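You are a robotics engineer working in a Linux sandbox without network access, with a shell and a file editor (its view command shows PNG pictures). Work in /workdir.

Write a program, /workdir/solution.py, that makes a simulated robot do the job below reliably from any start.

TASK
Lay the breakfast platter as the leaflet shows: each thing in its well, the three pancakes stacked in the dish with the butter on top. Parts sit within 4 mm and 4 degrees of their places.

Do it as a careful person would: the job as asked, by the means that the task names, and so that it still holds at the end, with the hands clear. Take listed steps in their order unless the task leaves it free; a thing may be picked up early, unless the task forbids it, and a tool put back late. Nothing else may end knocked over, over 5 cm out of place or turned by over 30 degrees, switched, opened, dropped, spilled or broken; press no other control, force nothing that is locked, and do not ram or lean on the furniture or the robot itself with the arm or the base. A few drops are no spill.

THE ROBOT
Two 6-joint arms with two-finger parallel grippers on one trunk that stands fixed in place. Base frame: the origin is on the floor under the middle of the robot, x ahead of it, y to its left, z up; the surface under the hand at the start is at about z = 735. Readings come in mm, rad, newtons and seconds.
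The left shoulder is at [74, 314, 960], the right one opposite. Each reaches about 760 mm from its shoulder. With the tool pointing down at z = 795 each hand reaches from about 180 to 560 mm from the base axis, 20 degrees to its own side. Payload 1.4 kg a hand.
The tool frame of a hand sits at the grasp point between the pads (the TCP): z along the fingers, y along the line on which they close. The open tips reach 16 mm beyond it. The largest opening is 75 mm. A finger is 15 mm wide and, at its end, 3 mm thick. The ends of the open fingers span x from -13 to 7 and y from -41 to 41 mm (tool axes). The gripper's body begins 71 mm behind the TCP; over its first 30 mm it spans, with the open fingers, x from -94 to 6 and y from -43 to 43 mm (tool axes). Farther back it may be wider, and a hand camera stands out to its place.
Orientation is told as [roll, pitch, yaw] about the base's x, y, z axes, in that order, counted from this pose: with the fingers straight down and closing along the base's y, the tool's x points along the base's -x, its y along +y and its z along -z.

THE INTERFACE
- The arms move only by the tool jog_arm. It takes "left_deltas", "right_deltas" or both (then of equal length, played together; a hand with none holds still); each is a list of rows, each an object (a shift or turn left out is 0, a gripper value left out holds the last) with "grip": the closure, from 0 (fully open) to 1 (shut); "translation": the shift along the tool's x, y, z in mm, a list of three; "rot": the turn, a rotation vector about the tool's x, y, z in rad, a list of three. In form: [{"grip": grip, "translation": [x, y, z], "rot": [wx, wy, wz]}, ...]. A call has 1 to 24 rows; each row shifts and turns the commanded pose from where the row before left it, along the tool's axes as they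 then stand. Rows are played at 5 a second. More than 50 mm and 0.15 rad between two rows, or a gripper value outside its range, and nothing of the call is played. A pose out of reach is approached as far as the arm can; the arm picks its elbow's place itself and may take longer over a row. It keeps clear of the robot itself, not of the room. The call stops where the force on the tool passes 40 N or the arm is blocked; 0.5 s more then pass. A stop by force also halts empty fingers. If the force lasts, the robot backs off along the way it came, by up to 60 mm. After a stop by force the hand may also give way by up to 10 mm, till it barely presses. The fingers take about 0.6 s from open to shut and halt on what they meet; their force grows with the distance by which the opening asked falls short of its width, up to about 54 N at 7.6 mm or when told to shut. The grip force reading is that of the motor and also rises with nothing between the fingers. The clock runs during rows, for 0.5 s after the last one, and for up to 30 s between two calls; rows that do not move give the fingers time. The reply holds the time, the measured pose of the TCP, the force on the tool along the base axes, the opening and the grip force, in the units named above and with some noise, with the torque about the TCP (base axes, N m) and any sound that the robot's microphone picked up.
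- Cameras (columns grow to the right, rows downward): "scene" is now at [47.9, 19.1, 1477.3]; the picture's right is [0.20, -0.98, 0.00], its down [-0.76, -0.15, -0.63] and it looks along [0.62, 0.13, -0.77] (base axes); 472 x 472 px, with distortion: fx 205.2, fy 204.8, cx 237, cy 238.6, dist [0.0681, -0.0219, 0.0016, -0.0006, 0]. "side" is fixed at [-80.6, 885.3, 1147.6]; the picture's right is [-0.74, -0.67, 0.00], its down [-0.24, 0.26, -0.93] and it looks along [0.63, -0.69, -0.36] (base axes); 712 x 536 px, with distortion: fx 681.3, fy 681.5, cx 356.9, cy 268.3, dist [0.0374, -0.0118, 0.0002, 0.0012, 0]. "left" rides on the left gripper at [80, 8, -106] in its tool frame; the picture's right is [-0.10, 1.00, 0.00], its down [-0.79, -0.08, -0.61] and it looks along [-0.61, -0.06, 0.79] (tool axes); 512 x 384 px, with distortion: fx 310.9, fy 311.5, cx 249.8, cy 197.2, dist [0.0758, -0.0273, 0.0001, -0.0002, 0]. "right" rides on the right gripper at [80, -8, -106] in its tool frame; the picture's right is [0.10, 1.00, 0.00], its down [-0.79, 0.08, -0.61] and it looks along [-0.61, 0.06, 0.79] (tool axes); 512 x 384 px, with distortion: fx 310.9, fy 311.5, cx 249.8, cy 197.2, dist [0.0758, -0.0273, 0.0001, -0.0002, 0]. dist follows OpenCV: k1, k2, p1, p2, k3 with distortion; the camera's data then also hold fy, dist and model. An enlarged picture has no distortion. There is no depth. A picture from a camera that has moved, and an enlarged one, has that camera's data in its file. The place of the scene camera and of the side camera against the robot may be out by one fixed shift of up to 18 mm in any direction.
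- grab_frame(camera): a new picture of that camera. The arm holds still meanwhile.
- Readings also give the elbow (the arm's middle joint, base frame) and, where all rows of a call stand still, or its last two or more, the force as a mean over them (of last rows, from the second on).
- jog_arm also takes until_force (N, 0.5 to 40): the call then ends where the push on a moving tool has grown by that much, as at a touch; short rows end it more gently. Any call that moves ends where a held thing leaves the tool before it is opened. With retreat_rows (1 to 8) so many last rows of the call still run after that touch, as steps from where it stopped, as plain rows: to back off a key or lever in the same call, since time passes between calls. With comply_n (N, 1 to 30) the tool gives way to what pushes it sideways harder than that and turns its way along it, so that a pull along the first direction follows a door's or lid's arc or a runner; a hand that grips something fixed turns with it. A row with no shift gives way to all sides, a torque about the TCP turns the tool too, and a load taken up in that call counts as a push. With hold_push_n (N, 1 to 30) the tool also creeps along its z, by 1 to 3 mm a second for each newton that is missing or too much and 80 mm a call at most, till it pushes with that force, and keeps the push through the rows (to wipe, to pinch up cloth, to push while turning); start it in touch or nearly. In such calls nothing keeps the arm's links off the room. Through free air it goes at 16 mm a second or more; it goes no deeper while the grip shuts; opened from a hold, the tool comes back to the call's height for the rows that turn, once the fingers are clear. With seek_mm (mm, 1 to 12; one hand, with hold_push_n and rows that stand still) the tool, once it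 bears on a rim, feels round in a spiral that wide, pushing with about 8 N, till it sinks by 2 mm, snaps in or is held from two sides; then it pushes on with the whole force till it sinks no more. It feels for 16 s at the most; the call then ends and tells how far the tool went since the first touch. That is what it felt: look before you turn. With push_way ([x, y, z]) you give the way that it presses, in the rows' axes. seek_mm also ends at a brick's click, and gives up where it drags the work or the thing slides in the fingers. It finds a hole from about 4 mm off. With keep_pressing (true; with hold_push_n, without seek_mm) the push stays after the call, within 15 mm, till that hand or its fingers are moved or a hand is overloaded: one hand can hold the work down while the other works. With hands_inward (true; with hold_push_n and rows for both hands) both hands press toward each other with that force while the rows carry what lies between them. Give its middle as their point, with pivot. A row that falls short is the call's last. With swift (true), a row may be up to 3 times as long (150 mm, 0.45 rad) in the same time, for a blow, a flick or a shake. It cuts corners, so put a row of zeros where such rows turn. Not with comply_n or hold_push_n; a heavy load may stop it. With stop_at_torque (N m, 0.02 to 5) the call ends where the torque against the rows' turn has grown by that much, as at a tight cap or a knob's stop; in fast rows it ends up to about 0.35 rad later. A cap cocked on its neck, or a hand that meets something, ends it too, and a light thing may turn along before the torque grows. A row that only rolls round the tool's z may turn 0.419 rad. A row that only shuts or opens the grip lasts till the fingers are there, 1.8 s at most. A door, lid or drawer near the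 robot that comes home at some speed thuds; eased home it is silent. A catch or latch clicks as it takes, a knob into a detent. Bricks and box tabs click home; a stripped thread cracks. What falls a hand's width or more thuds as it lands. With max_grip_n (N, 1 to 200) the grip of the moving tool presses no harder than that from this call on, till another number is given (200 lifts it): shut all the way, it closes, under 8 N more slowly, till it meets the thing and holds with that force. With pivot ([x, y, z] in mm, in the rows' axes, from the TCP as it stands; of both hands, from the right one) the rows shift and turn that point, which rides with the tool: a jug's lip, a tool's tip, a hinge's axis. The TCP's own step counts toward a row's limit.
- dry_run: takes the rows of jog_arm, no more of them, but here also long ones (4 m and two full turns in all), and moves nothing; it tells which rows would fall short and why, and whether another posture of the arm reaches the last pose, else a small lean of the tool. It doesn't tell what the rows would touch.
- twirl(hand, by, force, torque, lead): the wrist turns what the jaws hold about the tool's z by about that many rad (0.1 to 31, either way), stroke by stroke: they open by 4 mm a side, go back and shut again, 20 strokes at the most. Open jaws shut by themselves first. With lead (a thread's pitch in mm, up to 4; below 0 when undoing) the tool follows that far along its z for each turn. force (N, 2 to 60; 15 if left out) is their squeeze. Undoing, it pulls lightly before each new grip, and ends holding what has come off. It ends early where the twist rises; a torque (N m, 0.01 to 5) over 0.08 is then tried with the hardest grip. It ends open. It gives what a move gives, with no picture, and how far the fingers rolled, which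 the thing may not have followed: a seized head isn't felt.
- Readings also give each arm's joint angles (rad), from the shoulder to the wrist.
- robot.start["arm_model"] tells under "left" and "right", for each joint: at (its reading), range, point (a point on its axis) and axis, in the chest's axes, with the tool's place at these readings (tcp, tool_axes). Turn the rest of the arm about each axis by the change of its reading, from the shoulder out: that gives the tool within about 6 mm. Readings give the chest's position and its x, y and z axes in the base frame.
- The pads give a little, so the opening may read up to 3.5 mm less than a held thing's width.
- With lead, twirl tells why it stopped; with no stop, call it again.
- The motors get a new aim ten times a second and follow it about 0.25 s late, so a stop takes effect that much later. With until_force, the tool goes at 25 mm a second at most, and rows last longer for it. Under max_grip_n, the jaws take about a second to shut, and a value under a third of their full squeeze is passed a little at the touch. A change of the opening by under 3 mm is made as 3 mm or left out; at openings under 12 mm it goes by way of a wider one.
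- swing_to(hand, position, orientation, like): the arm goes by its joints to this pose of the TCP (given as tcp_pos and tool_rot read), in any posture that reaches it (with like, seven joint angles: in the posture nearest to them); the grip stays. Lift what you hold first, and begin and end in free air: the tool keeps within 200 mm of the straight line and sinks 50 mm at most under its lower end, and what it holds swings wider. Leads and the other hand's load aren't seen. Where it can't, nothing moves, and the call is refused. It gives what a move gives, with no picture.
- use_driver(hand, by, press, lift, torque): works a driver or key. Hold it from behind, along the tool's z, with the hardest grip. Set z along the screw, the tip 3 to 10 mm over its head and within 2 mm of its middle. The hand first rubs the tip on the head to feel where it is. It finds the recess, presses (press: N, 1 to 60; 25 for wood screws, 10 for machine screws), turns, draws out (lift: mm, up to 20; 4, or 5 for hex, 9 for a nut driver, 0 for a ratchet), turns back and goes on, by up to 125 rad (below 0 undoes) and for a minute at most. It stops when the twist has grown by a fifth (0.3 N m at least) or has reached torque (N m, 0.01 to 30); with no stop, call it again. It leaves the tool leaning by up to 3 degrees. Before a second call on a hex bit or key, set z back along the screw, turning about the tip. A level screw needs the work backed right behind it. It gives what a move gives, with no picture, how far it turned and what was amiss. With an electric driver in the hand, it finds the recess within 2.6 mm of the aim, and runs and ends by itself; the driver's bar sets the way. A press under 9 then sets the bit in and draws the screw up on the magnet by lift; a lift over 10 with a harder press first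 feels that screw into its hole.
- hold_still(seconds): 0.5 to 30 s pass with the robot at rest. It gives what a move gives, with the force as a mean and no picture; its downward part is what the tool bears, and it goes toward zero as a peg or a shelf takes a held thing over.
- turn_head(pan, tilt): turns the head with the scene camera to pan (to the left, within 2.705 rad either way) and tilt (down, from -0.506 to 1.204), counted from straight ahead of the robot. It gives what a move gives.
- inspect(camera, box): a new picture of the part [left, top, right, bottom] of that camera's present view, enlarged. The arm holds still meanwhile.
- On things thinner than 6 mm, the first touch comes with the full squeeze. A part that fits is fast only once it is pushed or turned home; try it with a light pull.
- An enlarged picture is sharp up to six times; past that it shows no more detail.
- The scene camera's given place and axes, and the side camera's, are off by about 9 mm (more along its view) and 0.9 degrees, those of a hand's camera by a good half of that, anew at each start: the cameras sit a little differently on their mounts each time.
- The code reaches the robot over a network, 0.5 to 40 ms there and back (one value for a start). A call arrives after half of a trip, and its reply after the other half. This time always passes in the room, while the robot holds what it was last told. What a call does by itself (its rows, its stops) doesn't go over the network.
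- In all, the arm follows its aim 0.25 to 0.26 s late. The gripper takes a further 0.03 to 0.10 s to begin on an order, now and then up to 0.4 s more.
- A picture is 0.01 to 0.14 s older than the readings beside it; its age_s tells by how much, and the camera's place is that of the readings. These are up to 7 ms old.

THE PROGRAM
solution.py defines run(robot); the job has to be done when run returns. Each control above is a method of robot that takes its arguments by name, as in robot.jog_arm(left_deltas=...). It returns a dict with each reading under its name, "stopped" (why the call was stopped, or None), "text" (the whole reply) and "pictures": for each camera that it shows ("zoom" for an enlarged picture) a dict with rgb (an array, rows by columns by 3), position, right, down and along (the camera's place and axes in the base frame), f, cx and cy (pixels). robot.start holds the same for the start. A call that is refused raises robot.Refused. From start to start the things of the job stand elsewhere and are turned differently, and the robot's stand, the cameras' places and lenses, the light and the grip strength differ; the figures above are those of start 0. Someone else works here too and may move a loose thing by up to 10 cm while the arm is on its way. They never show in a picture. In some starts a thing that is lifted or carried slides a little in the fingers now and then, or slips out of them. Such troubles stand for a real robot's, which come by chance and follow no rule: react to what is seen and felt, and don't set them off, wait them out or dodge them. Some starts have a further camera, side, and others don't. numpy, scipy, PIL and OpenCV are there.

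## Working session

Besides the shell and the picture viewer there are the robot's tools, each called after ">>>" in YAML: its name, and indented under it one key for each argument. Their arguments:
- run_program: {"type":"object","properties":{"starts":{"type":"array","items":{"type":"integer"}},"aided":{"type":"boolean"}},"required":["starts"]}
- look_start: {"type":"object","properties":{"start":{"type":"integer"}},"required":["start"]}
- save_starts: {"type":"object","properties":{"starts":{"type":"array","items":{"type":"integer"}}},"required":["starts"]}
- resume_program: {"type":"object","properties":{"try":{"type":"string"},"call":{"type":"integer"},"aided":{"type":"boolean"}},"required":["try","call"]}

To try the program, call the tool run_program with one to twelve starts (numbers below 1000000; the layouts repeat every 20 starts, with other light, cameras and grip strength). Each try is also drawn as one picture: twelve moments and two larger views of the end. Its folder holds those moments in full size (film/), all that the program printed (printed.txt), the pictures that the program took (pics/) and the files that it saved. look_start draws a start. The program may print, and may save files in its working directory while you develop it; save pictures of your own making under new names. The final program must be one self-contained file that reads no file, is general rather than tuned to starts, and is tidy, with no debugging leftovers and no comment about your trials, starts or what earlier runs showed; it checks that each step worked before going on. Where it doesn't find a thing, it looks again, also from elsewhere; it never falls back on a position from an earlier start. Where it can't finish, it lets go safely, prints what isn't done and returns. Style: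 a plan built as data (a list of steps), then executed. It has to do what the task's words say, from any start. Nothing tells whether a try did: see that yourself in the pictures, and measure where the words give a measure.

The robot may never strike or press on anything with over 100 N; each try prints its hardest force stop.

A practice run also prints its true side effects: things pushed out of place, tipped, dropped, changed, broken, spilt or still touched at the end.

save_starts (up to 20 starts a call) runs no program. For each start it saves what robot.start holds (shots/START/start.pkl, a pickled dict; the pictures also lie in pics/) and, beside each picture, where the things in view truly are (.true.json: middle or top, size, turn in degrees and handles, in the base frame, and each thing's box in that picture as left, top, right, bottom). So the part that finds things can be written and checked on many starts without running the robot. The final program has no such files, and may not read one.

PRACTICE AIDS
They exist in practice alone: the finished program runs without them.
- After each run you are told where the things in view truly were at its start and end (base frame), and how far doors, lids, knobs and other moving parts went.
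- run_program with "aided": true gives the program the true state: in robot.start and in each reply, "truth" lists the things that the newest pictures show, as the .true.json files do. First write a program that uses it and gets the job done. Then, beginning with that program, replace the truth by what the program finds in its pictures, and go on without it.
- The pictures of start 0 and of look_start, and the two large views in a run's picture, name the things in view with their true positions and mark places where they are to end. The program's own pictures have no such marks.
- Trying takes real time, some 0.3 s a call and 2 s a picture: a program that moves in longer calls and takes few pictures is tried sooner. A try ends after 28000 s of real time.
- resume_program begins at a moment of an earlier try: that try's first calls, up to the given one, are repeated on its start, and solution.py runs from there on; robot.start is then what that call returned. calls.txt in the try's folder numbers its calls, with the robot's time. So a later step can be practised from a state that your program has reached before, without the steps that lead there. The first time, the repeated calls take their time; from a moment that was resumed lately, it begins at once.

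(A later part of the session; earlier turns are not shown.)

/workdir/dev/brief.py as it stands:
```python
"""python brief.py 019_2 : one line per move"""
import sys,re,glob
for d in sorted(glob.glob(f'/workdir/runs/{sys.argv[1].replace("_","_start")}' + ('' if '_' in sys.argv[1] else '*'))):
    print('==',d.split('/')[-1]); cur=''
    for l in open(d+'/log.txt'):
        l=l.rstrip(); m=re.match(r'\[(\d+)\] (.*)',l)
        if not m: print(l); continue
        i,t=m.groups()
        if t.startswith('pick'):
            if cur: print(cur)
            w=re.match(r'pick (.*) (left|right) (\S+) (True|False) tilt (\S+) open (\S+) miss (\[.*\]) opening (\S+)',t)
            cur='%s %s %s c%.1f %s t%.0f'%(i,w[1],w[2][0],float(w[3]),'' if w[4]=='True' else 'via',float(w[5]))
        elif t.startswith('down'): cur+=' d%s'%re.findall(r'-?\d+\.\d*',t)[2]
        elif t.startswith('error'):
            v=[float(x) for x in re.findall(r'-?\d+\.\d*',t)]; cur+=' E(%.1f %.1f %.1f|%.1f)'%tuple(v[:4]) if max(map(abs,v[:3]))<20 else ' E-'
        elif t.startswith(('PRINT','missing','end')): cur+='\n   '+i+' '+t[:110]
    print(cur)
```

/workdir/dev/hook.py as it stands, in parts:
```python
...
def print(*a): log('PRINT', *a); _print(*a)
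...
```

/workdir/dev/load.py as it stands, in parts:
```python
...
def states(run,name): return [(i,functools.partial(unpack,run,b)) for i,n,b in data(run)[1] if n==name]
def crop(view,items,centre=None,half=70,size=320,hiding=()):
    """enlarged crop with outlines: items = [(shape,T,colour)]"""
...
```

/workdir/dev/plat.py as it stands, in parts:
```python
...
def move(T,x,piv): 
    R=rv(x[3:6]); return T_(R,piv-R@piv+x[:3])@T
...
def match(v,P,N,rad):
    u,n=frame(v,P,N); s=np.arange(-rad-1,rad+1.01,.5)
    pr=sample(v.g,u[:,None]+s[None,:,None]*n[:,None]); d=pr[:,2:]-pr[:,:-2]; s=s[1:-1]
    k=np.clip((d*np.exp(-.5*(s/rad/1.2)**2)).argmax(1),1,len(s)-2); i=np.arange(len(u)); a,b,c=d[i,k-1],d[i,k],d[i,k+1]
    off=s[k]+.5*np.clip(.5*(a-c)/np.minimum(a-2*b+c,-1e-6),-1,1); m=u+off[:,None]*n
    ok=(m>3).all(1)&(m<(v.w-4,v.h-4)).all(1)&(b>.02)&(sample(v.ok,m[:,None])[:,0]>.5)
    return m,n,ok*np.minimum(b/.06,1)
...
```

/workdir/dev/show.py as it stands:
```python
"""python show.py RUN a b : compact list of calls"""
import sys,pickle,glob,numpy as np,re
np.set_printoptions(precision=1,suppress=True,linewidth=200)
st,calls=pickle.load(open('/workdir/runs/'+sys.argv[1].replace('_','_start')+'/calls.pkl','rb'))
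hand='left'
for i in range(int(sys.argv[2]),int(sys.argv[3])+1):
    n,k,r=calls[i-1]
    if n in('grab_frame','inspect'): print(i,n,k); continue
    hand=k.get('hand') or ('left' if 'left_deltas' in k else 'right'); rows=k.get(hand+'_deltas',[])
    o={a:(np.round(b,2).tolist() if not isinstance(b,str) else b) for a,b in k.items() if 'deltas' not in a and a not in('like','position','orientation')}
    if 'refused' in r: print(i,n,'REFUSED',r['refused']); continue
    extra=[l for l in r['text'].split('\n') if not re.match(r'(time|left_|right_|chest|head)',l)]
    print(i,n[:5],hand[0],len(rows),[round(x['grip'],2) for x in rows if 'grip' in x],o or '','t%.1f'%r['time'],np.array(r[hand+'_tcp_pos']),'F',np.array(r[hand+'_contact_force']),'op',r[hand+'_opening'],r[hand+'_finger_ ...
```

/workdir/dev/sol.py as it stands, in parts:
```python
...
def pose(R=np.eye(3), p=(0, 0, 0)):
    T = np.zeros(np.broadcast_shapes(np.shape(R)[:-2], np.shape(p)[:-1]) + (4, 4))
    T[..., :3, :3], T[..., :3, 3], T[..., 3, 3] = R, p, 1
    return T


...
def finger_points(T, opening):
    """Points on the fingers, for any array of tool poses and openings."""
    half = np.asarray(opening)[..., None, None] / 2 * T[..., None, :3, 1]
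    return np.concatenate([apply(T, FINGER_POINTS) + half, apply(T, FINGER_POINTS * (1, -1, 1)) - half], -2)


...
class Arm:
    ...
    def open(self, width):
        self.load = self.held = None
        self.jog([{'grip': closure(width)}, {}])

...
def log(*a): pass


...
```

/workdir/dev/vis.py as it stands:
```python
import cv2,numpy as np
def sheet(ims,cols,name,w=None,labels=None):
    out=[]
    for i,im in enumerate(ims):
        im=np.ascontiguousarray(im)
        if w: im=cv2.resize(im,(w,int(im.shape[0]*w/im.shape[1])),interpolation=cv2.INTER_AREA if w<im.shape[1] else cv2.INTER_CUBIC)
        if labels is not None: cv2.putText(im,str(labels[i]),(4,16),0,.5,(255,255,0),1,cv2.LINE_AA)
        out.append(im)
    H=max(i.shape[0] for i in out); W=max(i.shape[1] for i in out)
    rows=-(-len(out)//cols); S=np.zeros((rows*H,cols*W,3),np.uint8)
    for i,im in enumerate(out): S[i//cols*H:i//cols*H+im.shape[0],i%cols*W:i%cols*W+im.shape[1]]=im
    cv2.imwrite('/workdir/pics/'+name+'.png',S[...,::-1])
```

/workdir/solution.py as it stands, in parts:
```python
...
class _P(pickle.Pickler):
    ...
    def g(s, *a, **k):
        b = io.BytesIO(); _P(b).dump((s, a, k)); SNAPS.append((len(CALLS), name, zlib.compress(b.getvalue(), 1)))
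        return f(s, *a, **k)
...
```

View /workdir/pics/c15.png

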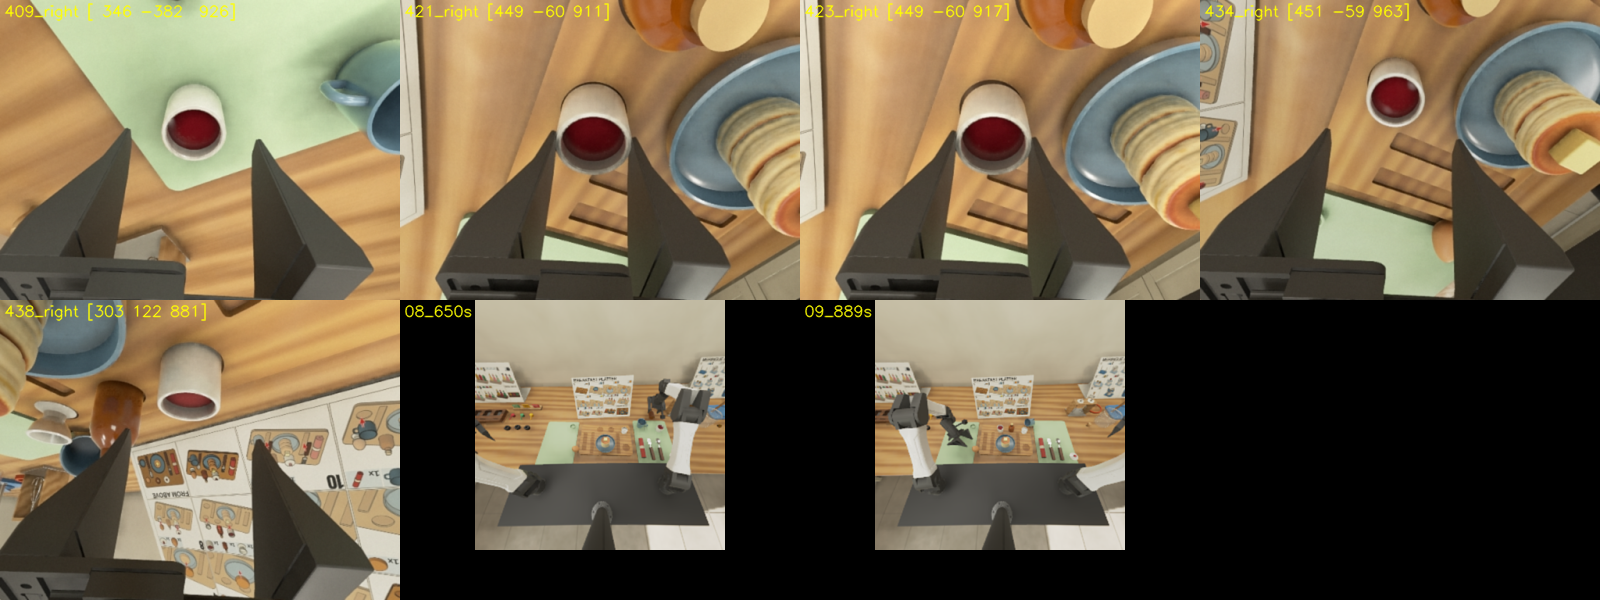

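```bash
cd /workdir/dev; cat src/i_planner.py src/j_arm.py
```

```text
# ---------------------------------------------------------------- planning

CLUTTER_TOP = TABLE + 125
MOVE_COST = 3.
# Spare opening, room around the fingers, whether unknown things count, and the cost of doing without.
CLEARANCES = ((4, 0, False, 7), (4, 2, False, 2), (9, 2, False, 1), (9, 4, False, .8), (18, 4, False, .6),
              (18, 10, False, .4), (9, 2, True, 2.5))
GRAZE = 2.5         # how far the fingertips may be aimed into a surface if there is no other way


class Room:
    """What a hand has to keep clear of."""

    def __init__(self, world, without=None):
        self.heights, self.failures = world.heights(without), world.failures

        def slab(margin):
            covered = (np.abs(grid_in(world.slab.pose)) < np.add((155, 440), margin)).all(-1)
            return covered * np.float32(world.slab.pose[2, 3] + 30 + margin)
        self.solid = np.maximum.reduce([self.heights, world.leaflet, slab(4)])
        self.feared = np.maximum.reduce([self.solid, slab(14), world.clutter * np.float32(CLUTTER_TOP)])
        self.grown = {}

    def gap(self, points, margin, feared=False):
        """The least height of the points above anything within `margin` mm of them."""
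        if (margin, feared) not in self.grown:
            self.grown[margin, feared] = cv2.dilate(self.feared if feared else self.solid, disc(margin)).reshape(-1)
        return (points[..., 2] - self.grown[margin, feared][cells(points)]).min(-1)

    def hand_gap(self, hand, q, T, opening, margin, feared=False):
        """The same for a whole hand; its body and wrist are given more room than its fingers."""
        return np.minimum.reduce([self.gap(finger_points(T, opening), margin, feared),
                                  self.gap(apply(T, BODY_POINTS), margin + 6, feared) - margin - 2,
                                  self.gap(motor_centres(hand, q, T), margin + 36, feared) - MOTOR_RADIUS - margin])


def posture(model, T):
    """Joint angles for tool poses, and a cost for lying near the arm's limits: infinite beyond them."""
    q, spare = joints_for(model.hand, inverse(model.base()) @ T)
    slack = np.minimum(q - model.values[2] - JOINT_RANGE[0], JOINT_RANGE[1] - q + model.values[2]).min(-1)
    cost = np.maximum(45 - spare, 0) / 25 + np.maximum(25 - spare, 0) / 6 + np.maximum(.25 - slack, 0) * 6
    return q, np.where((spare > 4) & (slack > .08), cost, np.inf)


def strain(model, T, width, room):
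    """How awkward it is to hold something of that width with the tool at each of the poses T."""
    q, cost = posture(model, T)
    tilt = np.arccos(np.clip(-T[..., 2, 2], -1, 1)) / DEG
    ok = np.isfinite(cost) & (tilt < 63) & (np.abs(T[..., 2, 1]) < .5)
    width = np.broadcast_to(width, cost.shape)
    ok[ok] = room.hand_gap(model.hand, q[ok], T[ok], width[ok] + 4, 0) > -GRAZE
    q, T, tilt, width = q[ok], T[ok], tilt[ok], width[ok]
    extra = (tilt / 40) ** 2 + (np.maximum(tilt - 35, 0) / 15) ** 2 + 5 * np.abs(T[:, 2, 1])
    for spare, margin, feared, price in CLEARANCES:
        extra += price * (room.hand_gap(model.hand, q, T, np.minimum(width + spare, FULL_OPENING), margin, feared) < .8)
    for hand, tool in room.failures:
        extra += 2.5 * (hand == model.hand) * (angle_between(tool, T) < .35) * (np.linalg.norm((T - tool)[:, :3, 3], axis=1) < 30)
    gap = trunk_gap(model.hand, q - model.bend(q))
    cost[ok] += np.where(gap > 0, extra + np.maximum(22 - gap, 0) / 6, np.inf)
    return np.where(ok, cost, np.inf)


def way_out(T):
    """The steepest direction that leads straight out from between the fingers."""
    return unit(UP - T[2, 1] * T[:3, 1])


def levelled(T, depth=8.):
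    """Tool poses turned about their pads until the fingers close on a level line."""
    y = unit(T[..., :3, 1] * (1, 1, 0))
    z = unit(T[..., :3, 2] - y * (y * T[..., :3, 2]).sum(-1, keepdims=True))
    level = T.copy()
    level[..., :3, :] = np.stack([np.cross(y, z), y, z, T[..., :3, 3] + depth * (T[..., :3, 2] - z)], -1)
    return level


LYING = spun([rot_y(np.pi / 2)], 12)
# How each kind may be put down on the way; upright if it is not listed.
RESTING_ATTITUDES = {'cup': spun(FLAT, 12), 'butter': spun(FLAT, 4, np.pi / 2), 'fork': spun(FLAT, 12), 'spoon': spun(FLAT, 12),
                     'napkin': LYING, 'cruet': FLAT + LYING, 'egg': spun([rot_y(1.85)], 12)}


def cradled(cup, world):
    """The poses in which an egg cup holds an egg that does not point up yet."""
    if cup.pose[2, 2] < .99 or not world.on_platter(cup.pose):
        return []
    return [(pose(R, cup.pose[:3, 3] + (34.4 - 3 * R[2, 2] ** 2) * UP + 4.6 * R[:, 2]), 0.) for R in tilts((25, 8), (50, 12), (75, 12))]


def resting_places(world, thing, room, count=14):
    """Poses, well spread, at which a thing can be left for a moment; each with a cost."""
    shape, platter = thing.shape, world.platter
    high, low = cv2.dilate(room.feared, disc(8)).reshape(-1), cv2.erode(room.heights, disc(8)).reshape(-1)
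    spots = apply(platter, np.insert(np.mgrid[-170:171:10, -400:401:10].reshape(2, -1).T, 2, 0, axis=1).astype(float))
    places = [place for cup in world.others() if thing.kind == 'egg' and cup.kind == 'egg cup' for place in cradled(cup, world)]
    for R in RESTING_ATTITUDES.get(thing.kind, FLAT):
        points = shape.points[:150] @ R.T
        lift = -(shape.vertices @ R[2]).min()
        under = cells(spots[:, None] + points)
        level = high[under].max(1)
        flat = (level - low[under].min(1) < .5) & (level < PLATTER_TOP + 1) & world.on_table[under].all(1)
        free = np.c_[spots[flat, :2], level[flat]]
        chosen = []
        if len(free):
            nearest = 60 + np.abs(free[:, 1] - platter[1, 3]).max() - np.abs(free[:, 1] - platter[1, 3])
            while len(chosen) < count and nearest.max() > 30:
                chosen.append(free[nearest.argmax()])
                nearest = np.minimum(nearest, np.linalg.norm(free - chosen[-1], axis=1) * (1.3 - np.abs(free[:, 1] - platter[1, 3]) / 500))
        risk = 4. if thing.kind == 'egg' else .7 if thing.kind == 'cruet' and R[2, 2] < .5 else 0.
        places += [(pose(R, spot + lift * UP), risk) for spot in chosen]
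    return places


@dataclass
class Move:
    """One pick and place: the hand, the tool's pose in the thing's frame, and where the thing is to go."""
    hand: str
    grasp: np.ndarray
    held: np.ndarray            # the thing's pose in the tool's frame once the fingers have shut
    width: float
    target: np.ndarray
    final: bool


def plan_move(world, models, thing, goal, ready=None):
    """The first move of the easiest way to the goal, or to any resting place if there is no goal.

    `ready` is a hand that hovers over the thing, with its tool's pose; grasps close to that are preferred.
    """
    room, table = Room(world, thing), GRASPS[thing.kind]

    def strains(tools, spare=0):
        return np.array([strain(models[hand], tools, table.width + spare, room) for hand in SIDES])

    def release_strains(tools):
        """The load never sits in the fingers just as planned: a release costs more if that can spoil it."""
        return strains(tools) + 3 * np.isinf(sum(strains(tools @ pose(rot_y(a)), 2) for a in (-3 * DEG, 3 * DEG)))

    tools = thing.pose @ table.poses
    slant = np.abs(tools[..., 2, 1])
    pick = np.hstack([strains(tools, 3), strains(levelled(tools), 3 + 12 * slant) + np.where(slant < .6, 12 * slant, np.inf)])
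    pick, tools = pick + table.cost, np.vstack([tools, levelled(tools)])
    if ready is not None:
        pick[list(SIDES).index(ready[0])] -= np.maximum(1.2 - 2 * angle_between(ready[1], tools), 0)
    places = [] if goal is None else [(goal, 0.)]
    put = np.array([1.3 * release_strains(T @ table.poses).min(1) for T, _ in places]).reshape((-1,) + pick[:, 0].shape)
    if goal is None or (pick.min(1) + put[0]).min() > MOVE_COST + 2:
        stops = resting_places(world, thing, room)
        there = np.array([strains(T @ table.poses, 3).min(1) + risk / 2 for T, risk in stops]).reshape((-1,) + put.shape[1:])
        onward = np.zeros(len(stops)) if goal is None else np.full(len(stops), np.inf)
        for _ in range(0 if goal is None else 3):
            best = np.concatenate([put, there + onward[:, None, None]]).min(0)
            onward = (there + table.cost + best).min((1, 2)) + MOVE_COST
        places, put = places + stops, np.concatenate([put, there + onward[:, None, None]])
    total = pick.min(1) + put
    if not np.isfinite(total).any():
        raise Hopeless(f'no way to move the {thing.kind}')
    place, hand, grasp = np.unravel_index(total.argmin(), total.shape)
    variant, target = pick[hand, :, grasp].argmin(), places[place][0]
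    move = Move(list(SIDES)[hand], inverse(thing.pose) @ tools[variant, grasp], inverse(table.poses[variant % len(table.poses), grasp]),
                table.width[grasp], target, target is goal)
    move.cost = total.min()
    return move


def viewpoints(model, room, target, distance, leans, margin=16):
    """Tool poses in free air from which the hand's camera sees a point ahead of the fingers; their joint angles; costs."""
    mount = model.mount()
    sight = mount[:3, :3] @ unit(np.array([0, -.27, 1]))
    upright = pose(aligning(DOWN @ sight, -UP) @ DOWN)
    upright[:3, 3] = distance * UP - upright[:3, :3] @ mount[:3, 3]
    T = np.array([pose(lean @ rot_z(roll), target) for lean in leans for roll in around(18)]) @ upright
    q, cost = posture(model, T)
    ok = np.isfinite(cost) & (T[:, 2, 2] < -.3)
    ok[ok] = room.hand_gap(model.hand, q[ok], T[ok], FULL_OPENING, margin, True) > margin
    ok[ok] = trunk_gap(model.hand, q[ok] - model.values[2]) > 15
    return T[ok], q[ok], cost[ok]


def within_reach(model, T):
    """Tool poses drawn toward the shoulder, and turned at the wrist, as far as is needed to reach them."""
    base = model.base()
    for _ in range(3):
        lack = np.maximum(5 - joints_for(model.hand, inverse(base) @ T)[1], 0)
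        wrist = T[..., :3, 3] - T[..., :3, :3] @ WRIST_TO_TCP
        T = shifted(T, unit((shoulder(model.hand) - wrist) * (1, 1, 0)) * lack[..., None])
    q = np.clip(joints_for(model.hand, inverse(base) @ T)[0], *(JOINT_RANGE + model.values[2] + [[.06], [-.06]]))
    return base @ forward(model.hand, q)


def crossing(model, start, end, level):
    """Tool poses from one pose to another; with `level`, such that a load turns about the vertical where it can."""
    hand, base, t = model.hand, model.base(), np.linspace(0, 1, 25)[:, None]
    q0, q1 = (joints_for(hand, inverse(base) @ T)[0] for T in (start, end))
    path = base @ forward(hand, q0 + t * (q1 - q0))
    change = end[:3, :3] @ start[:3, :3].T
    yaw = 2 * np.arctan2(change[1, 0] - change[0, 1], 1 + np.trace(change))
    for spin in sorted(yaw + np.array([-2, 0, 2]) * np.pi, key=abs) if level else ():
        rest, even = turn_of(rot_z(-spin) @ change), path.copy()
        even[:, :3, :3] = [rot_z(spin * s) @ turn(rest * s) @ start[:3, :3] for s in t.ravel()]
        q, cost = posture(model, within_reach(model, even))
        if np.isfinite(cost[2:-2]).all() and np.abs(np.diff(q, axis=0)).max() < .5:
            return even
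    return path


def arch(heights):
    """The lowest curve over these heights that does not sag anywhere."""
    i, j, k = np.ogrid[(slice(len(heights)),) * 3]
    chords = heights[i] + (heights[j] - heights[i]) * (k - i) / np.maximum(j - i, 1)
    return np.where((i <= k) & (k <= j), chords, -np.inf).max((0, 1))


def way_over(model, room, start, end, opening, load=None, margin=16):
    """Three legs of tool poses: up, across just above everything on the way, and down."""
    across = crossing(model, start, end, load is not None)
    for _ in range(2):
        q = joints_for(model.hand, inverse(model.base()) @ across)[0]
        gap = room.hand_gap(model.hand, q, across, opening, margin, True)
        if load is not None:
            gap = np.minimum(gap, room.gap(apply(across, load), margin, True))
        needed = across[:, 2, 3] + np.maximum(margin - gap, 0)
        across[:, 2, 3] = arch(needed)
        across = within_reach(model, across)
    up, down = (within_reach(model, np.array([shifted(T, z * UP) for z in np.linspace(0, top[2, 3] - T[2, 3], 6)]))
                for T, top in ((start, across[0]), (end, across[-1])))
    return [up, across, down[::-1]]


# ---------------------------------------------------------------- moving an arm

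FRICTION = np.array([.007, .0055, .012, .0135, .015, .0145])    # how far a moving joint trails its aim,
BURDEN = np.array([0, .0024, 0, 0, 0, 0])                       # how much more for each N m that it bears,
TAUT = np.array([.6, 0, 0, .25, .6, .6])                        # and the share of this that takes up its play at rest
RELUCTANCE = np.array([1.5, 1.2, 2., 1., .6, .7])               # against using each joint for a small correction
JOINT_SETS = np.array(list(product((0, 1), repeat=6)))
LIFTER = np.eye(6)[1]                                           # the joint that raises and lowers the whole arm


def reading(reply, hand):
    return pose(Rotation.from_euler('xyz', reply[hand + '_tool_rot']).as_matrix() @ DOWN, reply[hand + '_tcp_pos'])


def within(across, along, degrees):
    """A leeway for a twist: level and vertical shifts in mm, and turns."""
    return np.array([across, across, along] + [degrees * DEG] * 3)


def closure(opening):
    return float(np.clip(1 - opening / FULL_OPENING, 0, 1))


class Arm:
    """One arm. All poses that it takes and gives are true poses in the world's frame."""

    def __init__(self, robot, hand):
        self.robot, self.hand = robot, hand
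        self.command = reading(robot.start, hand)
        self.model = ArmModel(hand, inverse(self.command) @ View(robot.start['pictures'][hand], hand).told)
        self.offset = np.eye(4)         # a correction of the model that holds near the present pose
        self.in_step = True             # whether `command` is known to be the robot's own
        self.parked = False
        self.sag = np.zeros(6)          # how far the joints would rest from their aims if there were no friction
        self.way = np.zeros(6)          # the way in which each joint last moved
        self.load = self.held = None    # the thing in the hand, and its pose in the tool's frame
        self.load_width = 0.
        self.note(robot.start)

    def note(self, reply):
        self.reply, self.opening = reply, reply[self.hand + '_opening']
        self.joints = joints_for(self.hand, reading(reply, self.hand))[0]

    @property
    def aim(self):
        return joints_for(self.hand, self.command)[0]

    @property
    def q(self):
        """The joint readings, less the twist that the motors' effort puts into them."""
        return self.joints + self.model.bend(self.joints, self.aim - self.joints) - self.model.bend(self.joints)

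    @property
    def tool(self):
        return self.offset @ self.model.tool(self.joints, self.aim - self.joints)

    def near(self, T, angle, distance):
        return angle_between(self.tool, T) < angle and np.linalg.norm((T - self.tool)[:2, 3]) < distance

    # -- talking to the robot

    def jog(self, rows, **options):
        """Play rows; tell whether they were all in reach."""
        self.parked = False
        self.note(self.robot.jog_arm(**{self.hand + '_deltas': rows}, **options))
        stopped, text = self.reply['stopped'], self.reply['text']
        if self.load is not None and (self.opening < self.load_width / 2 - 2 or 'left the tool' in text):
            self.load.pose = self.tool @ self.held
            self.load.lose()
            self.load = self.held = None
            stopped = stopped or 'it lost its load'
        if self.reply['stopped'] or 'out of reach' in text:
            self.command, self.in_step = reading(self.reply, self.hand), bool(self.reply['stopped'])
            self.get_in_step()
        if stopped or 'leant on' in text:
            raise Trouble(f'the {self.hand} arm stopped: {stopped or "it touched something"}')
        return 'out of reach' not in text

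    def get_in_step(self):
        """Give the robot a fresh command, as its own is unknown after a row that fell short."""
        if not self.in_step:
            T = forward(self.hand, self.joints + self.sag)
            try:
                self.note(self.robot.swing_to(
                    hand=self.hand, position=T[:3, 3].tolist(), like=self.reply[self.hand + '_joint angles'],
                    orientation=Rotation.from_matrix(T[:3, :3] @ DOWN).as_euler('xyz').tolist()))
                self.command, self.in_step = T, True
            except self.robot.Refused:
                pass

    def play(self, aims, grip=None):
        """Give the motors one aim after another, a row for each unless the step is too long for one."""
        aims, reached = list(aims), True
        while aims:
            rows = []
            while aims and len(rows) < 24:
                step, change = inverse(self.command) @ forward(self.hand, aims[0]), aims[0] - self.aim
                parts = int(max(np.linalg.norm(step[:3, 3]) / 40, np.linalg.norm(turn_of(step)) / .12, np.abs(change).max() / .2)) + 1
                T = forward(self.hand, self.aim + change / parts if parts > 1 else aims.pop(0))
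                step, self.command = inverse(self.command) @ T, T
                rows.append({'translation': step[:3, 3].tolist(), 'rot': turn_of(step).tolist()})
            if grip is not None:
                rows[0]['grip'], grip = grip, None
            reached = self.jog(rows)
        return reached

    # -- allowing for friction

    def lead(self, q, way):
        """How far the aims have to lead joints at q to move each one its way, or to leave it be."""
        return self.sag + np.where(way, way, TAUT * self.way) * (FRICTION + BURDEN * np.abs(gravity_torque(self.hand, q)))

    def drive(self, path, ways, grip=None):
        """Move the joints along a path, then ease off until friction holds them; tell whether it was all in reach."""
        aims = [q + self.lead(q, way) for q, way in zip(path, ways)]
        self.way = np.where(ways[-1], ways[-1], self.way)
        reached = self.play(aims + aims[-1:] * 2 + [path[-1] + self.lead(path[-1], np.zeros(6))], grip)
        self.get_in_step()
        return reached

    def learn_sag(self, change):
        self.sag = np.clip(self.sag + change, -.06, .06)

    def follow(self, legs, pace=30., grip=None):
        """Go along legs of tool poses, at about `pace` mm a row."""
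        path, ways = [self.q], [np.zeros(6)]
        for leg in legs:
            q = self.model.readings_for(inverse(self.offset) @ leg)
            length = np.maximum(np.linalg.norm(np.diff(leg[:, :3, 3], axis=0), axis=1), 270 * np.abs(np.diff(q, axis=0)).max(1))
            run = np.r_[0, np.cumsum(length)]
            if run[-1] < 1:
                continue
            at = np.linspace(0, run[-1], int(run[-1] / pace) + 2)
            q = np.stack([np.interp(at, run, column) for column in q.T], 1)
            for here, step in zip(q, np.gradient(q, axis=0)):
                path.append(here)
                ways.append(np.where(np.abs(step) > .0015, np.sign(step), ways[-1]))
        if self.drive(path[1:] or path, ways[1:] or ways, grip):
            self.learn_sag(.6 * (path[-1] - self.q) * np.abs(ways[-1]))

    def travel(self, T, room, opening=None, margin=16):
        """Go to a pose by way of free air, opening the fingers to a given width on the way."""
        self.offset = np.eye(4)
        load = None if self.load is None else apply(self.held, self.load.shape.points[:200])
        legs = way_over(self.model, room, self.tool, within_reach(self.model, T), max(self.opening, opening or 0), load, margin)
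        self.follow(legs, 36 if load is None else 28, None if opening is None else closure(opening))

    def go_straight(self, T, grip=None):
        start = self.tool
        step = twist_between(start, T, start[:3, 3])
        path = np.array([twisted(start, s * step, start[:3, 3]) for s in np.linspace(0, 1, 6)])
        self.follow([within_reach(self.model, path)], 10, grip)

    def rise(self, by):
        self.go_straight(shifted(self.tool, by * way_out(self.tool)))

    def miss(self, T, point):
        return twist_between(self.tool, T, apply(self.tool, point))

    def jacobian(self, point):
        """How each joint moves and turns a point in the tool's frame."""
        tool, pivots, axes = chain(self.hand, self.q)
        return np.c_[np.cross(axes, apply(tool, point) - pivots), axes].T

    def correction(self, T, point, leeway, reluctance):
        """Joint steps toward T. No joint goes just where it is told, so as few are used as will do."""
        J, miss = self.jacobian(point) / leeway[:, None], self.miss(T, point) / leeway
        used = J.T * JOINT_SETS[..., None]
        steps = np.linalg.solve(used @ used.transpose(0, 2, 1) + 200 * np.eye(6), used @ miss[:, None])[..., 0]
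        return steps[(((miss - steps @ J.T) ** 2 + 200 * steps ** 2).sum(1) + JOINT_SETS @ reluctance).argmin()]

    def settle(self, T, point, leeway, tries, hover=None):
        """Edge the tool toward T until a point in the tool's frame is near enough; return what that point still lacks.

        With `hover`, a least and a greatest height, stay that far short of T, so that the lifting joint alone can do the rest.
        """
        for attempt in range(tries + 1):
            step = self.correction(T, point, leeway * (1 + attempt / 14), RELUCTANCE - (3 * LIFTER if hover else 0))
            lack, lift = self.miss(T, point)[:3], self.jacobian(point)[:3, 1]
            if hover:
                lack -= lift * lack[2] / lift[2]
                step[1] = 0 if hover[0] < -lift[2] * step[1] < hover[1] else step[1] + np.mean(hover) / lift[2]
            goal, way = self.q + step, np.sign(step)
            if attempt == tries or not step.any() or not self.drive([goal] * 2, [way] * 2):
                break
            stuck = (goal - self.q) * way > np.abs(step) - .0012
            self.learn_sag(.5 * (goal - self.q) * np.abs(way) + .3 * stuck * (self.lead(goal, way) - self.sag) * np.abs(way))
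        log('settle', attempt, bool(hover), self.miss(T, point)[2])
        return lack

    def set_down(self, T, point):
        """Go the last few mm down to T, pressing gently on whatever comes first; return what the point still lacks."""
        lack = self.miss(T, point)[:3]
        for extra in (1.5, 3.5, 5):
            before, step = lack[2], LIFTER * (lack[2] - extra) / self.jacobian(point)[2, 1]
            self.drive([self.q + share * step for share in (.1, .4, .7, 1)], [LIFTER] * 4)
            lack = self.miss(T, point)[:3]
            if lack[2] > -1.2 or (extra > 1.5 and lack[2] < before + 1):
                break
        return lack

    # -- fingers and camera

    def shut(self, force):
        """Close the fingers until they stand still."""
        self.jog([{'grip': 1.}, {}], max_grip_n=force)
        for _ in range(4):
            before = self.opening
            self.jog([{}])
            if before - self.opening < .6:
                break
        self.load_width = self.opening

    def open(self, width):
        self.load = self.held = None
        self.jog([{'grip': closure(width)}, {}])

    def look(self):
        view = View(self.robot.grab_frame(camera=self.hand)['pictures'][self.hand], self.hand)
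        view.pose = self.tool @ self.model.mount()
        view.blockers = [apply(self.tool, hand_triangles(self.opening))]
        view.slack = .3
        if self.load is not None:
            self.load.pose = self.tool @ self.held
        return view
```

```bash
cd /workdir/dev; grep -n "PRINT" ../runs/025_start6/log.txt | cut -c1-120; python brief.py 025_6 | grep -A4 -B2 PRINT | head -n 12; cat > sl1.py <<'E'
"""held changes > 4 mm, all runs"""
import glob,re,sys,numpy as np
for r in sys.argv[1:]:
  for f in sorted(glob.glob(f'/workdir/runs/{r}_*/log.txt')):
    out=[]
    for l in open(f):
        m=re.match(r'\[(\d+)\] held (.*?) p\[.*g(\S+) m.* \[(.*?)\] \[(.*?)\]$',l)
        if m:
            v=np.array(m[4].split(),float); a=np.array(m[5].split(),float)
            if np.linalg.norm(v)>5 or np.abs(a).max()>8: out.append(f'{m[1]} {m[2]} {v.round()} {a.round()} g{m[3]}')
    print(f.split('/')[-2],' | '.join(out))
E
python sl1.py 025 | cut -c1-420
```

```text
226:[358] PRINT egg: the left arm stopped: stopped in row 8 (left hand): the held thing left the tool; the commanded pos
454:[650] PRINT The platter is laid.
309 pot r c1.6  t35 d-1.6 E(-0.4 0.8 -0.1|0.4)
356 egg l c2.8  t12
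   358 PRINT egg: the left arm stopped: stopped in row 8 (left hand): the held thing left the tool; the commanded pos
393 egg l c14.3 via t28 d-0.5 E-
422 egg r c5.6 via t42 d-0.2 E(-3.3 3.8 -0.1|49.5)
451 egg r c0.2  t31 d-1.4 E(0.4 -0.4 0.4|2.2)
478 lid r c0.7  t35 d-0.7 E(-2.1 0.3 0.2|0.4)
--
604 fork r c2.9 via t0 d-0.2 E-
628 fork l c-0.1  t4 d1.3 E(-1.6 0.4 -0.3|0.2)
   650 PRINT The platter is laid.
   650 end real 2461
025_start0 78 dish [-5. -1.  4.] [1. 1. 1.] g0.92
025_start10 
025_start11 
025_start12 528 spoon [ 1. -0.  0.] [-0.  9. -0.] g0.99 | 530 spoon [-4.  1. -1.] [ -0. -20.   1.] g0.92
025_start14 452 spoon [-2.  0. -0.] [ -0. -10.  -1.] g0.62 | 479 spoon [-0.  0.  0.] [ 0. 10.  0.] g0.98
025_start19 
025_start4 
025_start6 
025_start7 
025_start8 
```

```bash
cd /workdir/dev; python show.py 025_6 352 362 | cut -c1-260; grep -E "^\[(35[0-9]|36[0-9]|37[0-9])\]" ../runs/025_start6/log.txt | grep -v -E "confirm|anchor|settle" | cut -c1-170; echo; python brief.py 025_7 | sed -n 5,22p | cut -c1-140;  python brief.py 025_8 | tail -n 14| cut -c1-140; python brief.py 025_14 | tail -n 6| cut -c1-140
```

```text
352 jog_a l 5 []  t784.3 [559.3 209.  779.1] F [-1.1  0.2 -0.5] op 65.2 0.1 left joints allow a turn about the tool's z of: [0.524, -3.665]
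353 jog_a l 5 []  t785.9 [559.7 209.2 780.6] F [ 0.6 -0.9 -1.5] op 65.2 0.1 left joints allow a turn about the tool's z of: [0.524, -3.665]
354 jog_a l 5 []  t787.4 [560.7 209.2 782.6] F [ 1.7  0.6 -0.6] op 65.2 0.0 left joints allow a turn about the tool's z of: [0.524, -3.665]
355 jog_a l 2 [1.0] {'max_grip_n': 10} t789.9 [560.9 208.9 782.7] F [ 0.3 -0.6 -0.2] op 41.4 14.5 left joints allow a turn about the tool's z of: [0.524, -3.665]
356 jog_a l 1 []  t790.6 [560.9 208.9 782.7] F [-0.5 -0.2  0.7] op 41.4 14.8 left joints allow a turn about the tool's z of: [0.524, -3.665]
357 jog_a l 7 []  t792.6 [556.8 210.6 807.2] F [-5.8  1.9 -1.9] op 41.4 14.4 left joints allow a turn about the tool's z of: [0.524, -3.665]
358 jog_a l 24 []  t795.5 [570.8 135.2 843.7] F [-2.   1.   0.7] op 19.4 0.0 left joints allow a turn about the tool's z of: [0.873, 0.0] stopped in row 8 (left hand): the held thing left the tool; the commanded pose is now the measured one
359 jog_a l 2 [0.55]  t797.1 [570.8 135.8 844.2] F [ 0.1 -0.5  0.1] op 33.5 0.1 left joints allow a turn about the tool's z of: [0.873, 0.0]
360 jog_a l 11 []  t799.8 [551.5 139.6 911.8] F [ 2.2 -0.7  1.7] op 33.5 0.1 left joints allow a turn about the tool's z of: [0.873, -0.175]
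361 jog_a l 24 []  t805.2 [368.5 509.4 973.3] F [5.6 3.8 2.4] op 33.5 0.1 left joints allow a turn about the tool's z of: [1.571, -2.618]
362 jog_a l 12 []  t808.2 [218.8 550.5 982.8] F [-0.2  0.   0.5] op 33.5 0.1 left joints allow a turn about the tool's z of: [2.094, -2.269]
[356] pick egg left 2.84 True tilt 11.97 open 64.60 miss [ 0.1 -0.3 -0.3] opening 41.40 14.80
[358] PRINT egg: the left arm stopped: stopped in row 8 (left hand): the held thing left the tool; the commanded pose is now the measured one
[368] spot egg p[643.5 139.7 755.6] z[-0.83 -0.54 -0.16] g1.00 m1.00 s1.00
[371] measure egg p[642.4 139.1 755.2] z[-0.81 -0.55 -0.2 ] g0.95 m1.00,0.91 s1.00,1.00
[373] measure egg p[643.6 139.8 755.6] z[-0.81 -0.55 -0.22] g0.96 m1.00,0.90,0.99 s1.00,1.00,1.00
[376] measure egg p[643.5 139.8 755.3] z[-0.83 -0.52 -0.21] g0.96 m0.90,0.99,1.00 s1.00,1.00,1.00
[378] measure egg p[643.5 138.9 755.4] z[-0.84 -0.5  -0.2 ] g0.99 m0.99,0.99,1.00 s1.00,1.00,1.00

167 pancake l c-1.1  t1 d-0.2 E(0.1 0.8 -0.2|0.1)
   197 PRINT butter: the fingers did not get down around the butter
   211 PRINT butter: the fingers did not get down around the butter
   224 PRINT butter: the fingers did not get down around the butter
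   237 PRINT butter: the fingers did not get down around the butter
   250 PRINT butter: the fingers did not get down around the butter
   264 PRINT butter: the fingers did not get down around the butter
   277 PRINT butter: the fingers did not get down around the butter
288 butter l c47.3  t21 d-0.3 E(1.1 -0.3 0.4|0.1)
319 egg cup l c-0.8  t14 d-0.7 E(-0.7 0.9 0.3|0.0)
345 cruet r c-0.8  t14 d-1.3 E(-0.7 0.0 0.0|0.4)
378 pot r c0.5  t27 d-1.1 E(0.3 -0.7 -0.0|0.2)
412 egg l c1.9  t35 d-1.3 E(-0.7 0.9 0.4|3.1) E(-0.9 1.2 0.4|2.6)
454 lid r c-0.1  t9 d-1.4 E(-1.1 -1.3 0.3|0.0)
492 cup r c-1.1  t0 d-0.6 E(-1.0 -1.0 0.2|0.7)
527 napkin l c-0.0  t27 d-0.9 E(-2.0 -0.1 0.3|0.7)
551 spoon r c9.7 via t3 d-0.8 E-
576 spoon r c6.3  t9 d-0.2 E(-1.2 -1.2 0.0|0.5)
369 egg l c0.6  t34 d-0.9 E(0.6 1.2 0.5|1.8)
401 lid r c1.8  t21 d-1. E(-0.4 0.1 0.2|0.2)
441 cup r c0.5  t28 d-0.5 E(-1.1 -0.8 0.2|0.9)
   476 PRINT napkin: the fingers did not get down around the napkin
487 napkin l c3.4  t32 d-1.1 E(-0.9 -0.3 0.9|0.5)
512 spoon r c6.0 via t1 d0.3 E-
530 spoon r c3.1  t37 d-2.9 d-3. d-2.4 E(-5.3 -0.1 0.2|1.4)
567 spoon l c3.4  t32 d-6. d-6.2 d-0.4 E(3.9 1.3 0.2|0.5)
605 spoon l c4.8  t36 d-0.3 E(-1.2 0.9 0.2|0.6)
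633 fork r c3.1 via t0 d0.4 E-
656 fork l c0.1  t12 d-1. E(-4.7 -0.5 -0.1|1.6)
686 fork l c0.8  t0 d0.1 E(0.6 -0.1 -0.2|0.6)
   708 PRINT The platter is laid.
   708 end real 2564
420 napkin r c2.3  t32 d-0.9 E(-0.5 -0.0 0.2|0.0)
447 spoon r c7.3  t8 d1.4 E(-4.9 -0.1 -0.2|2.1)
476 spoon l c13.7  t16 d-2.3 E(2.8 0.6 0.1|0.9)
517 fork r c2.1  t12 d0.7 E(-0.8 1.1 0.7|2.1)
   544 PRINT The platter is laid.
   544 end real 2227
```

```bash
cd /workdir/dev; grep -E "^\[(18[0-9]|19[0-9]|20[0-9]|21[01]|27[8-9]|28[0-9])\]" ../runs/025_start7/log.txt | grep -v -E "confirm|anchor" | cut -c1-170; python show.py 025_7 183 198 | cut -c1-100; python - <<'E'
from load import *
ims=[]
for i,get in states('025_7','pick'):
    if 180<i<290:
        job,(thing,move)=get(); T=thing.pose@move.grasp
        print(i,move.hand,'cost %.1f'%move.cost,'T',T[:3,3],'z',T[:3,2],'y',T[:3,1],'tipz',finger_points(T,move.width+9)[:,2].min().round(1))
        v=thing.views[-1]; ims.append(crop(v,[(thing.shape,thing.pose,(255,0,0))],half=45,size=300))
print(thing.pose, job.world.boards)
vis.sheet(ims,4,'b7')
E
```

```text
[180]   option p[317.7  61.8 812.3] z[ 0.03 -0.02  1.  ] g0.86 m0.86 s1.00 0.35
[180]   option p[318.4  61.7 811. ] z[-0. -0.  1.] g0.88 m0.88 s1.00 0
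[180] measure pancake p[318.4  61.7 811. ] z[-0. -0.  1.] g0.88 m0.88 s1.00
[184]   option p[318.   62.2 810.7] z[-0.01 -0.01  1.  ] g0.87 m0.86,0.88 s1.00,1.00 0.35
[184]   option p[318.   62.1 810.8] z[-0. -0.  1.] g0.89 m0.86,0.92 s1.00,1.00 0
[184] measure pancake p[318.   62.1 810.8] z[-0. -0.  1.] g0.89 m0.86,0.92 s1.00,1.00
[184] error pancake [ 0.1  0.8 -0.2] 0.06
[188] measure butter p[173.6 270.9 746.8] z[-0.37 -0.12  0.92] g0.99 m1.00,0.99 s1.00,1.00
[193] settle 0 False -68.93
[197] settle 0 False -63.59
[197] PRINT butter: the fingers did not get down around the butter
[202] measure butter p[173.5 270.9 746.9] z[-0.38 -0.11  0.92] g1.00 m1.00,0.99,1.00 s1.00,1.00,1.00
[207] settle 0 False -78.13
[211] settle 0 False -87.83
[211] PRINT butter: the fingers did not get down around the butter
[282] measure butter p[173.2 270.8 746.6] z[-0.46 -0.07  0.88] g0.92 m1.00,0.97,0.77 s1.00,1.00,1.00
[284] settle 1 False -0.75
[286] settle 1 False -0.16
[288] pick butter left 47.26 True tilt 21.10 open 44.20 miss [-0.2  0.7 -0.2] opening 21.10 4.90
183 jog_a l 10 []  t421.1 [343.4 115.4 874.5] F [ 1.3 -0.5  0.1] op 72.4 0.1 left joints allow a tur
184 grab_frame {'camera': 'left'}
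185 jog_a l 24 [0.0]  t427.6 [223.3 260.9 900. ] F [ 3.4 -1.8 -0.6] op 72.4 0.0 left joints allow a 
186 jog_a l 15 []  t430.2 [181.1 281.8 872. ] F [ 0.5 -0.9  2.1] op 72.4 0.0 left hand out of reach,
187 swing l 0 [] {'hand': 'left'} t430.9 [183.7 281.  870.2] F [-0.3  0.1 -0.3] op 72.4 0.1 
188 grab_frame {'camera': 'left'}
189 jog_a l 15 [0.41]  t433.0 [183.7 281.5 870.1] F [1.5 0.1 1.4] op 60.7 0.0 left hand out of reach
190 swing l 0 [] {'hand': 'left'} t433.8 [183.7 281.1 870.2] F [ 1.4  0.3 -0.4] op 48.6 0.0 
191 jog_a l 6 []  t434.5 [179.4 281.6 850.2] F [-0.1  0.4  2.2] op 42.7 0.0 left hand out of reach, 
192 swing_to REFUSED it found no way there; nothing moved
193 swing_to REFUSED it found no way there; nothing moved
194 jog_a l 15 []  t435.3 [182.6 281.4 847.1] F [ 1.4 -0.1  2. ] op 42.7 0.2 left hand out of reach,
195 swing l 0 [] {'hand': 'left'} t436.1 [182.5 281.1 847.2] F [ 1.  -0.6  0.4] op 42.7 0.0 
196 jog_a l 7 []  t437.0 [181.2 281.7 825.2] F [ 0.4 -0.8  1.5] op 42.7 0.2 left hand out of reach, 
197 swing l 0 [] {'hand': 'left'} t437.8 [182.1 281.1 824.9] F [ 0.  -0.3  0. ] op 42.7 0.1 
198 jog_a l 2 [0.24]  t438.7 [182.1 280.9 824.9] F [-0.1  1.1  0. ] op 56.8 0.1 left joints allow a 
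188 left cost 5.6 T [175.19 270.37 758.79] z [-0.43 -0.01 -0.9 ] y [-0.16  0.99  0.06] tipz 740.6
202 left cost 8.0 T [174.88 270.52 758.95] z [-0.42 -0.02 -0.91] y [-0.16  0.99  0.05] tipz 741.0
216 left cost 10.6 T [174.13 270.95 758.55] z [-0.39 -0.03 -0.92] y [-0.14  0.99  0.02] tipz 741.0
229 left cost 12.9 T [174.58 271.04 758.38] z [-0.41 -0.04 -0.91] y [-0.14  0.99  0.02] tipz 741.0
242 left cost 15.7 T [174.22 270.73 758.32] z [-0.4  -0.03 -0.92] y [-0.14  0.99  0.03] tipz 740.7
255 left cost 18.1 T [174.51 270.33 758.27] z [-0.39 -0.03 -0.92] y [-0.14  0.99  0.02] tipz 740.8
269 left cost 24.0 T [173.68 270.73 758.56] z [-0.35 -0.04 -0.94] y [-0.14  0.99  0.02] tipz 741.2
282 left cost 47.3 T [176.79 271.28 755.93] z [-0.36 -0.05 -0.93] y [-0.14  0.99  0.  ] tipz 738.8
[[  0.87  -0.14  -0.46 173.22]
 [  0.12   0.99  -0.07 270.8 ]
 [  0.47   0.     0.88 746.6 ]
 [  0.     0.     0.     1.  ]] [array([[  1.  ,  -0.02,   0.  , 344.  ],
       [  0.02,   1.  ,   0.  , 394.  ],
       [  0.  ,   0.  ,   1.  , 743.  ],
       [  0.  ,   0.  ,   0.  ,   1.  ]]), array([[   1.  ,    0.03,    0.  ,  348.  ],
       [  -0.03,    1.  ,    0.  , -264.  ],
       [   0.  ,    0.  ,    1.  ,  743.  ],
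       [   0.  ,    0.  ,    0.  ,    1.  ]])]
```

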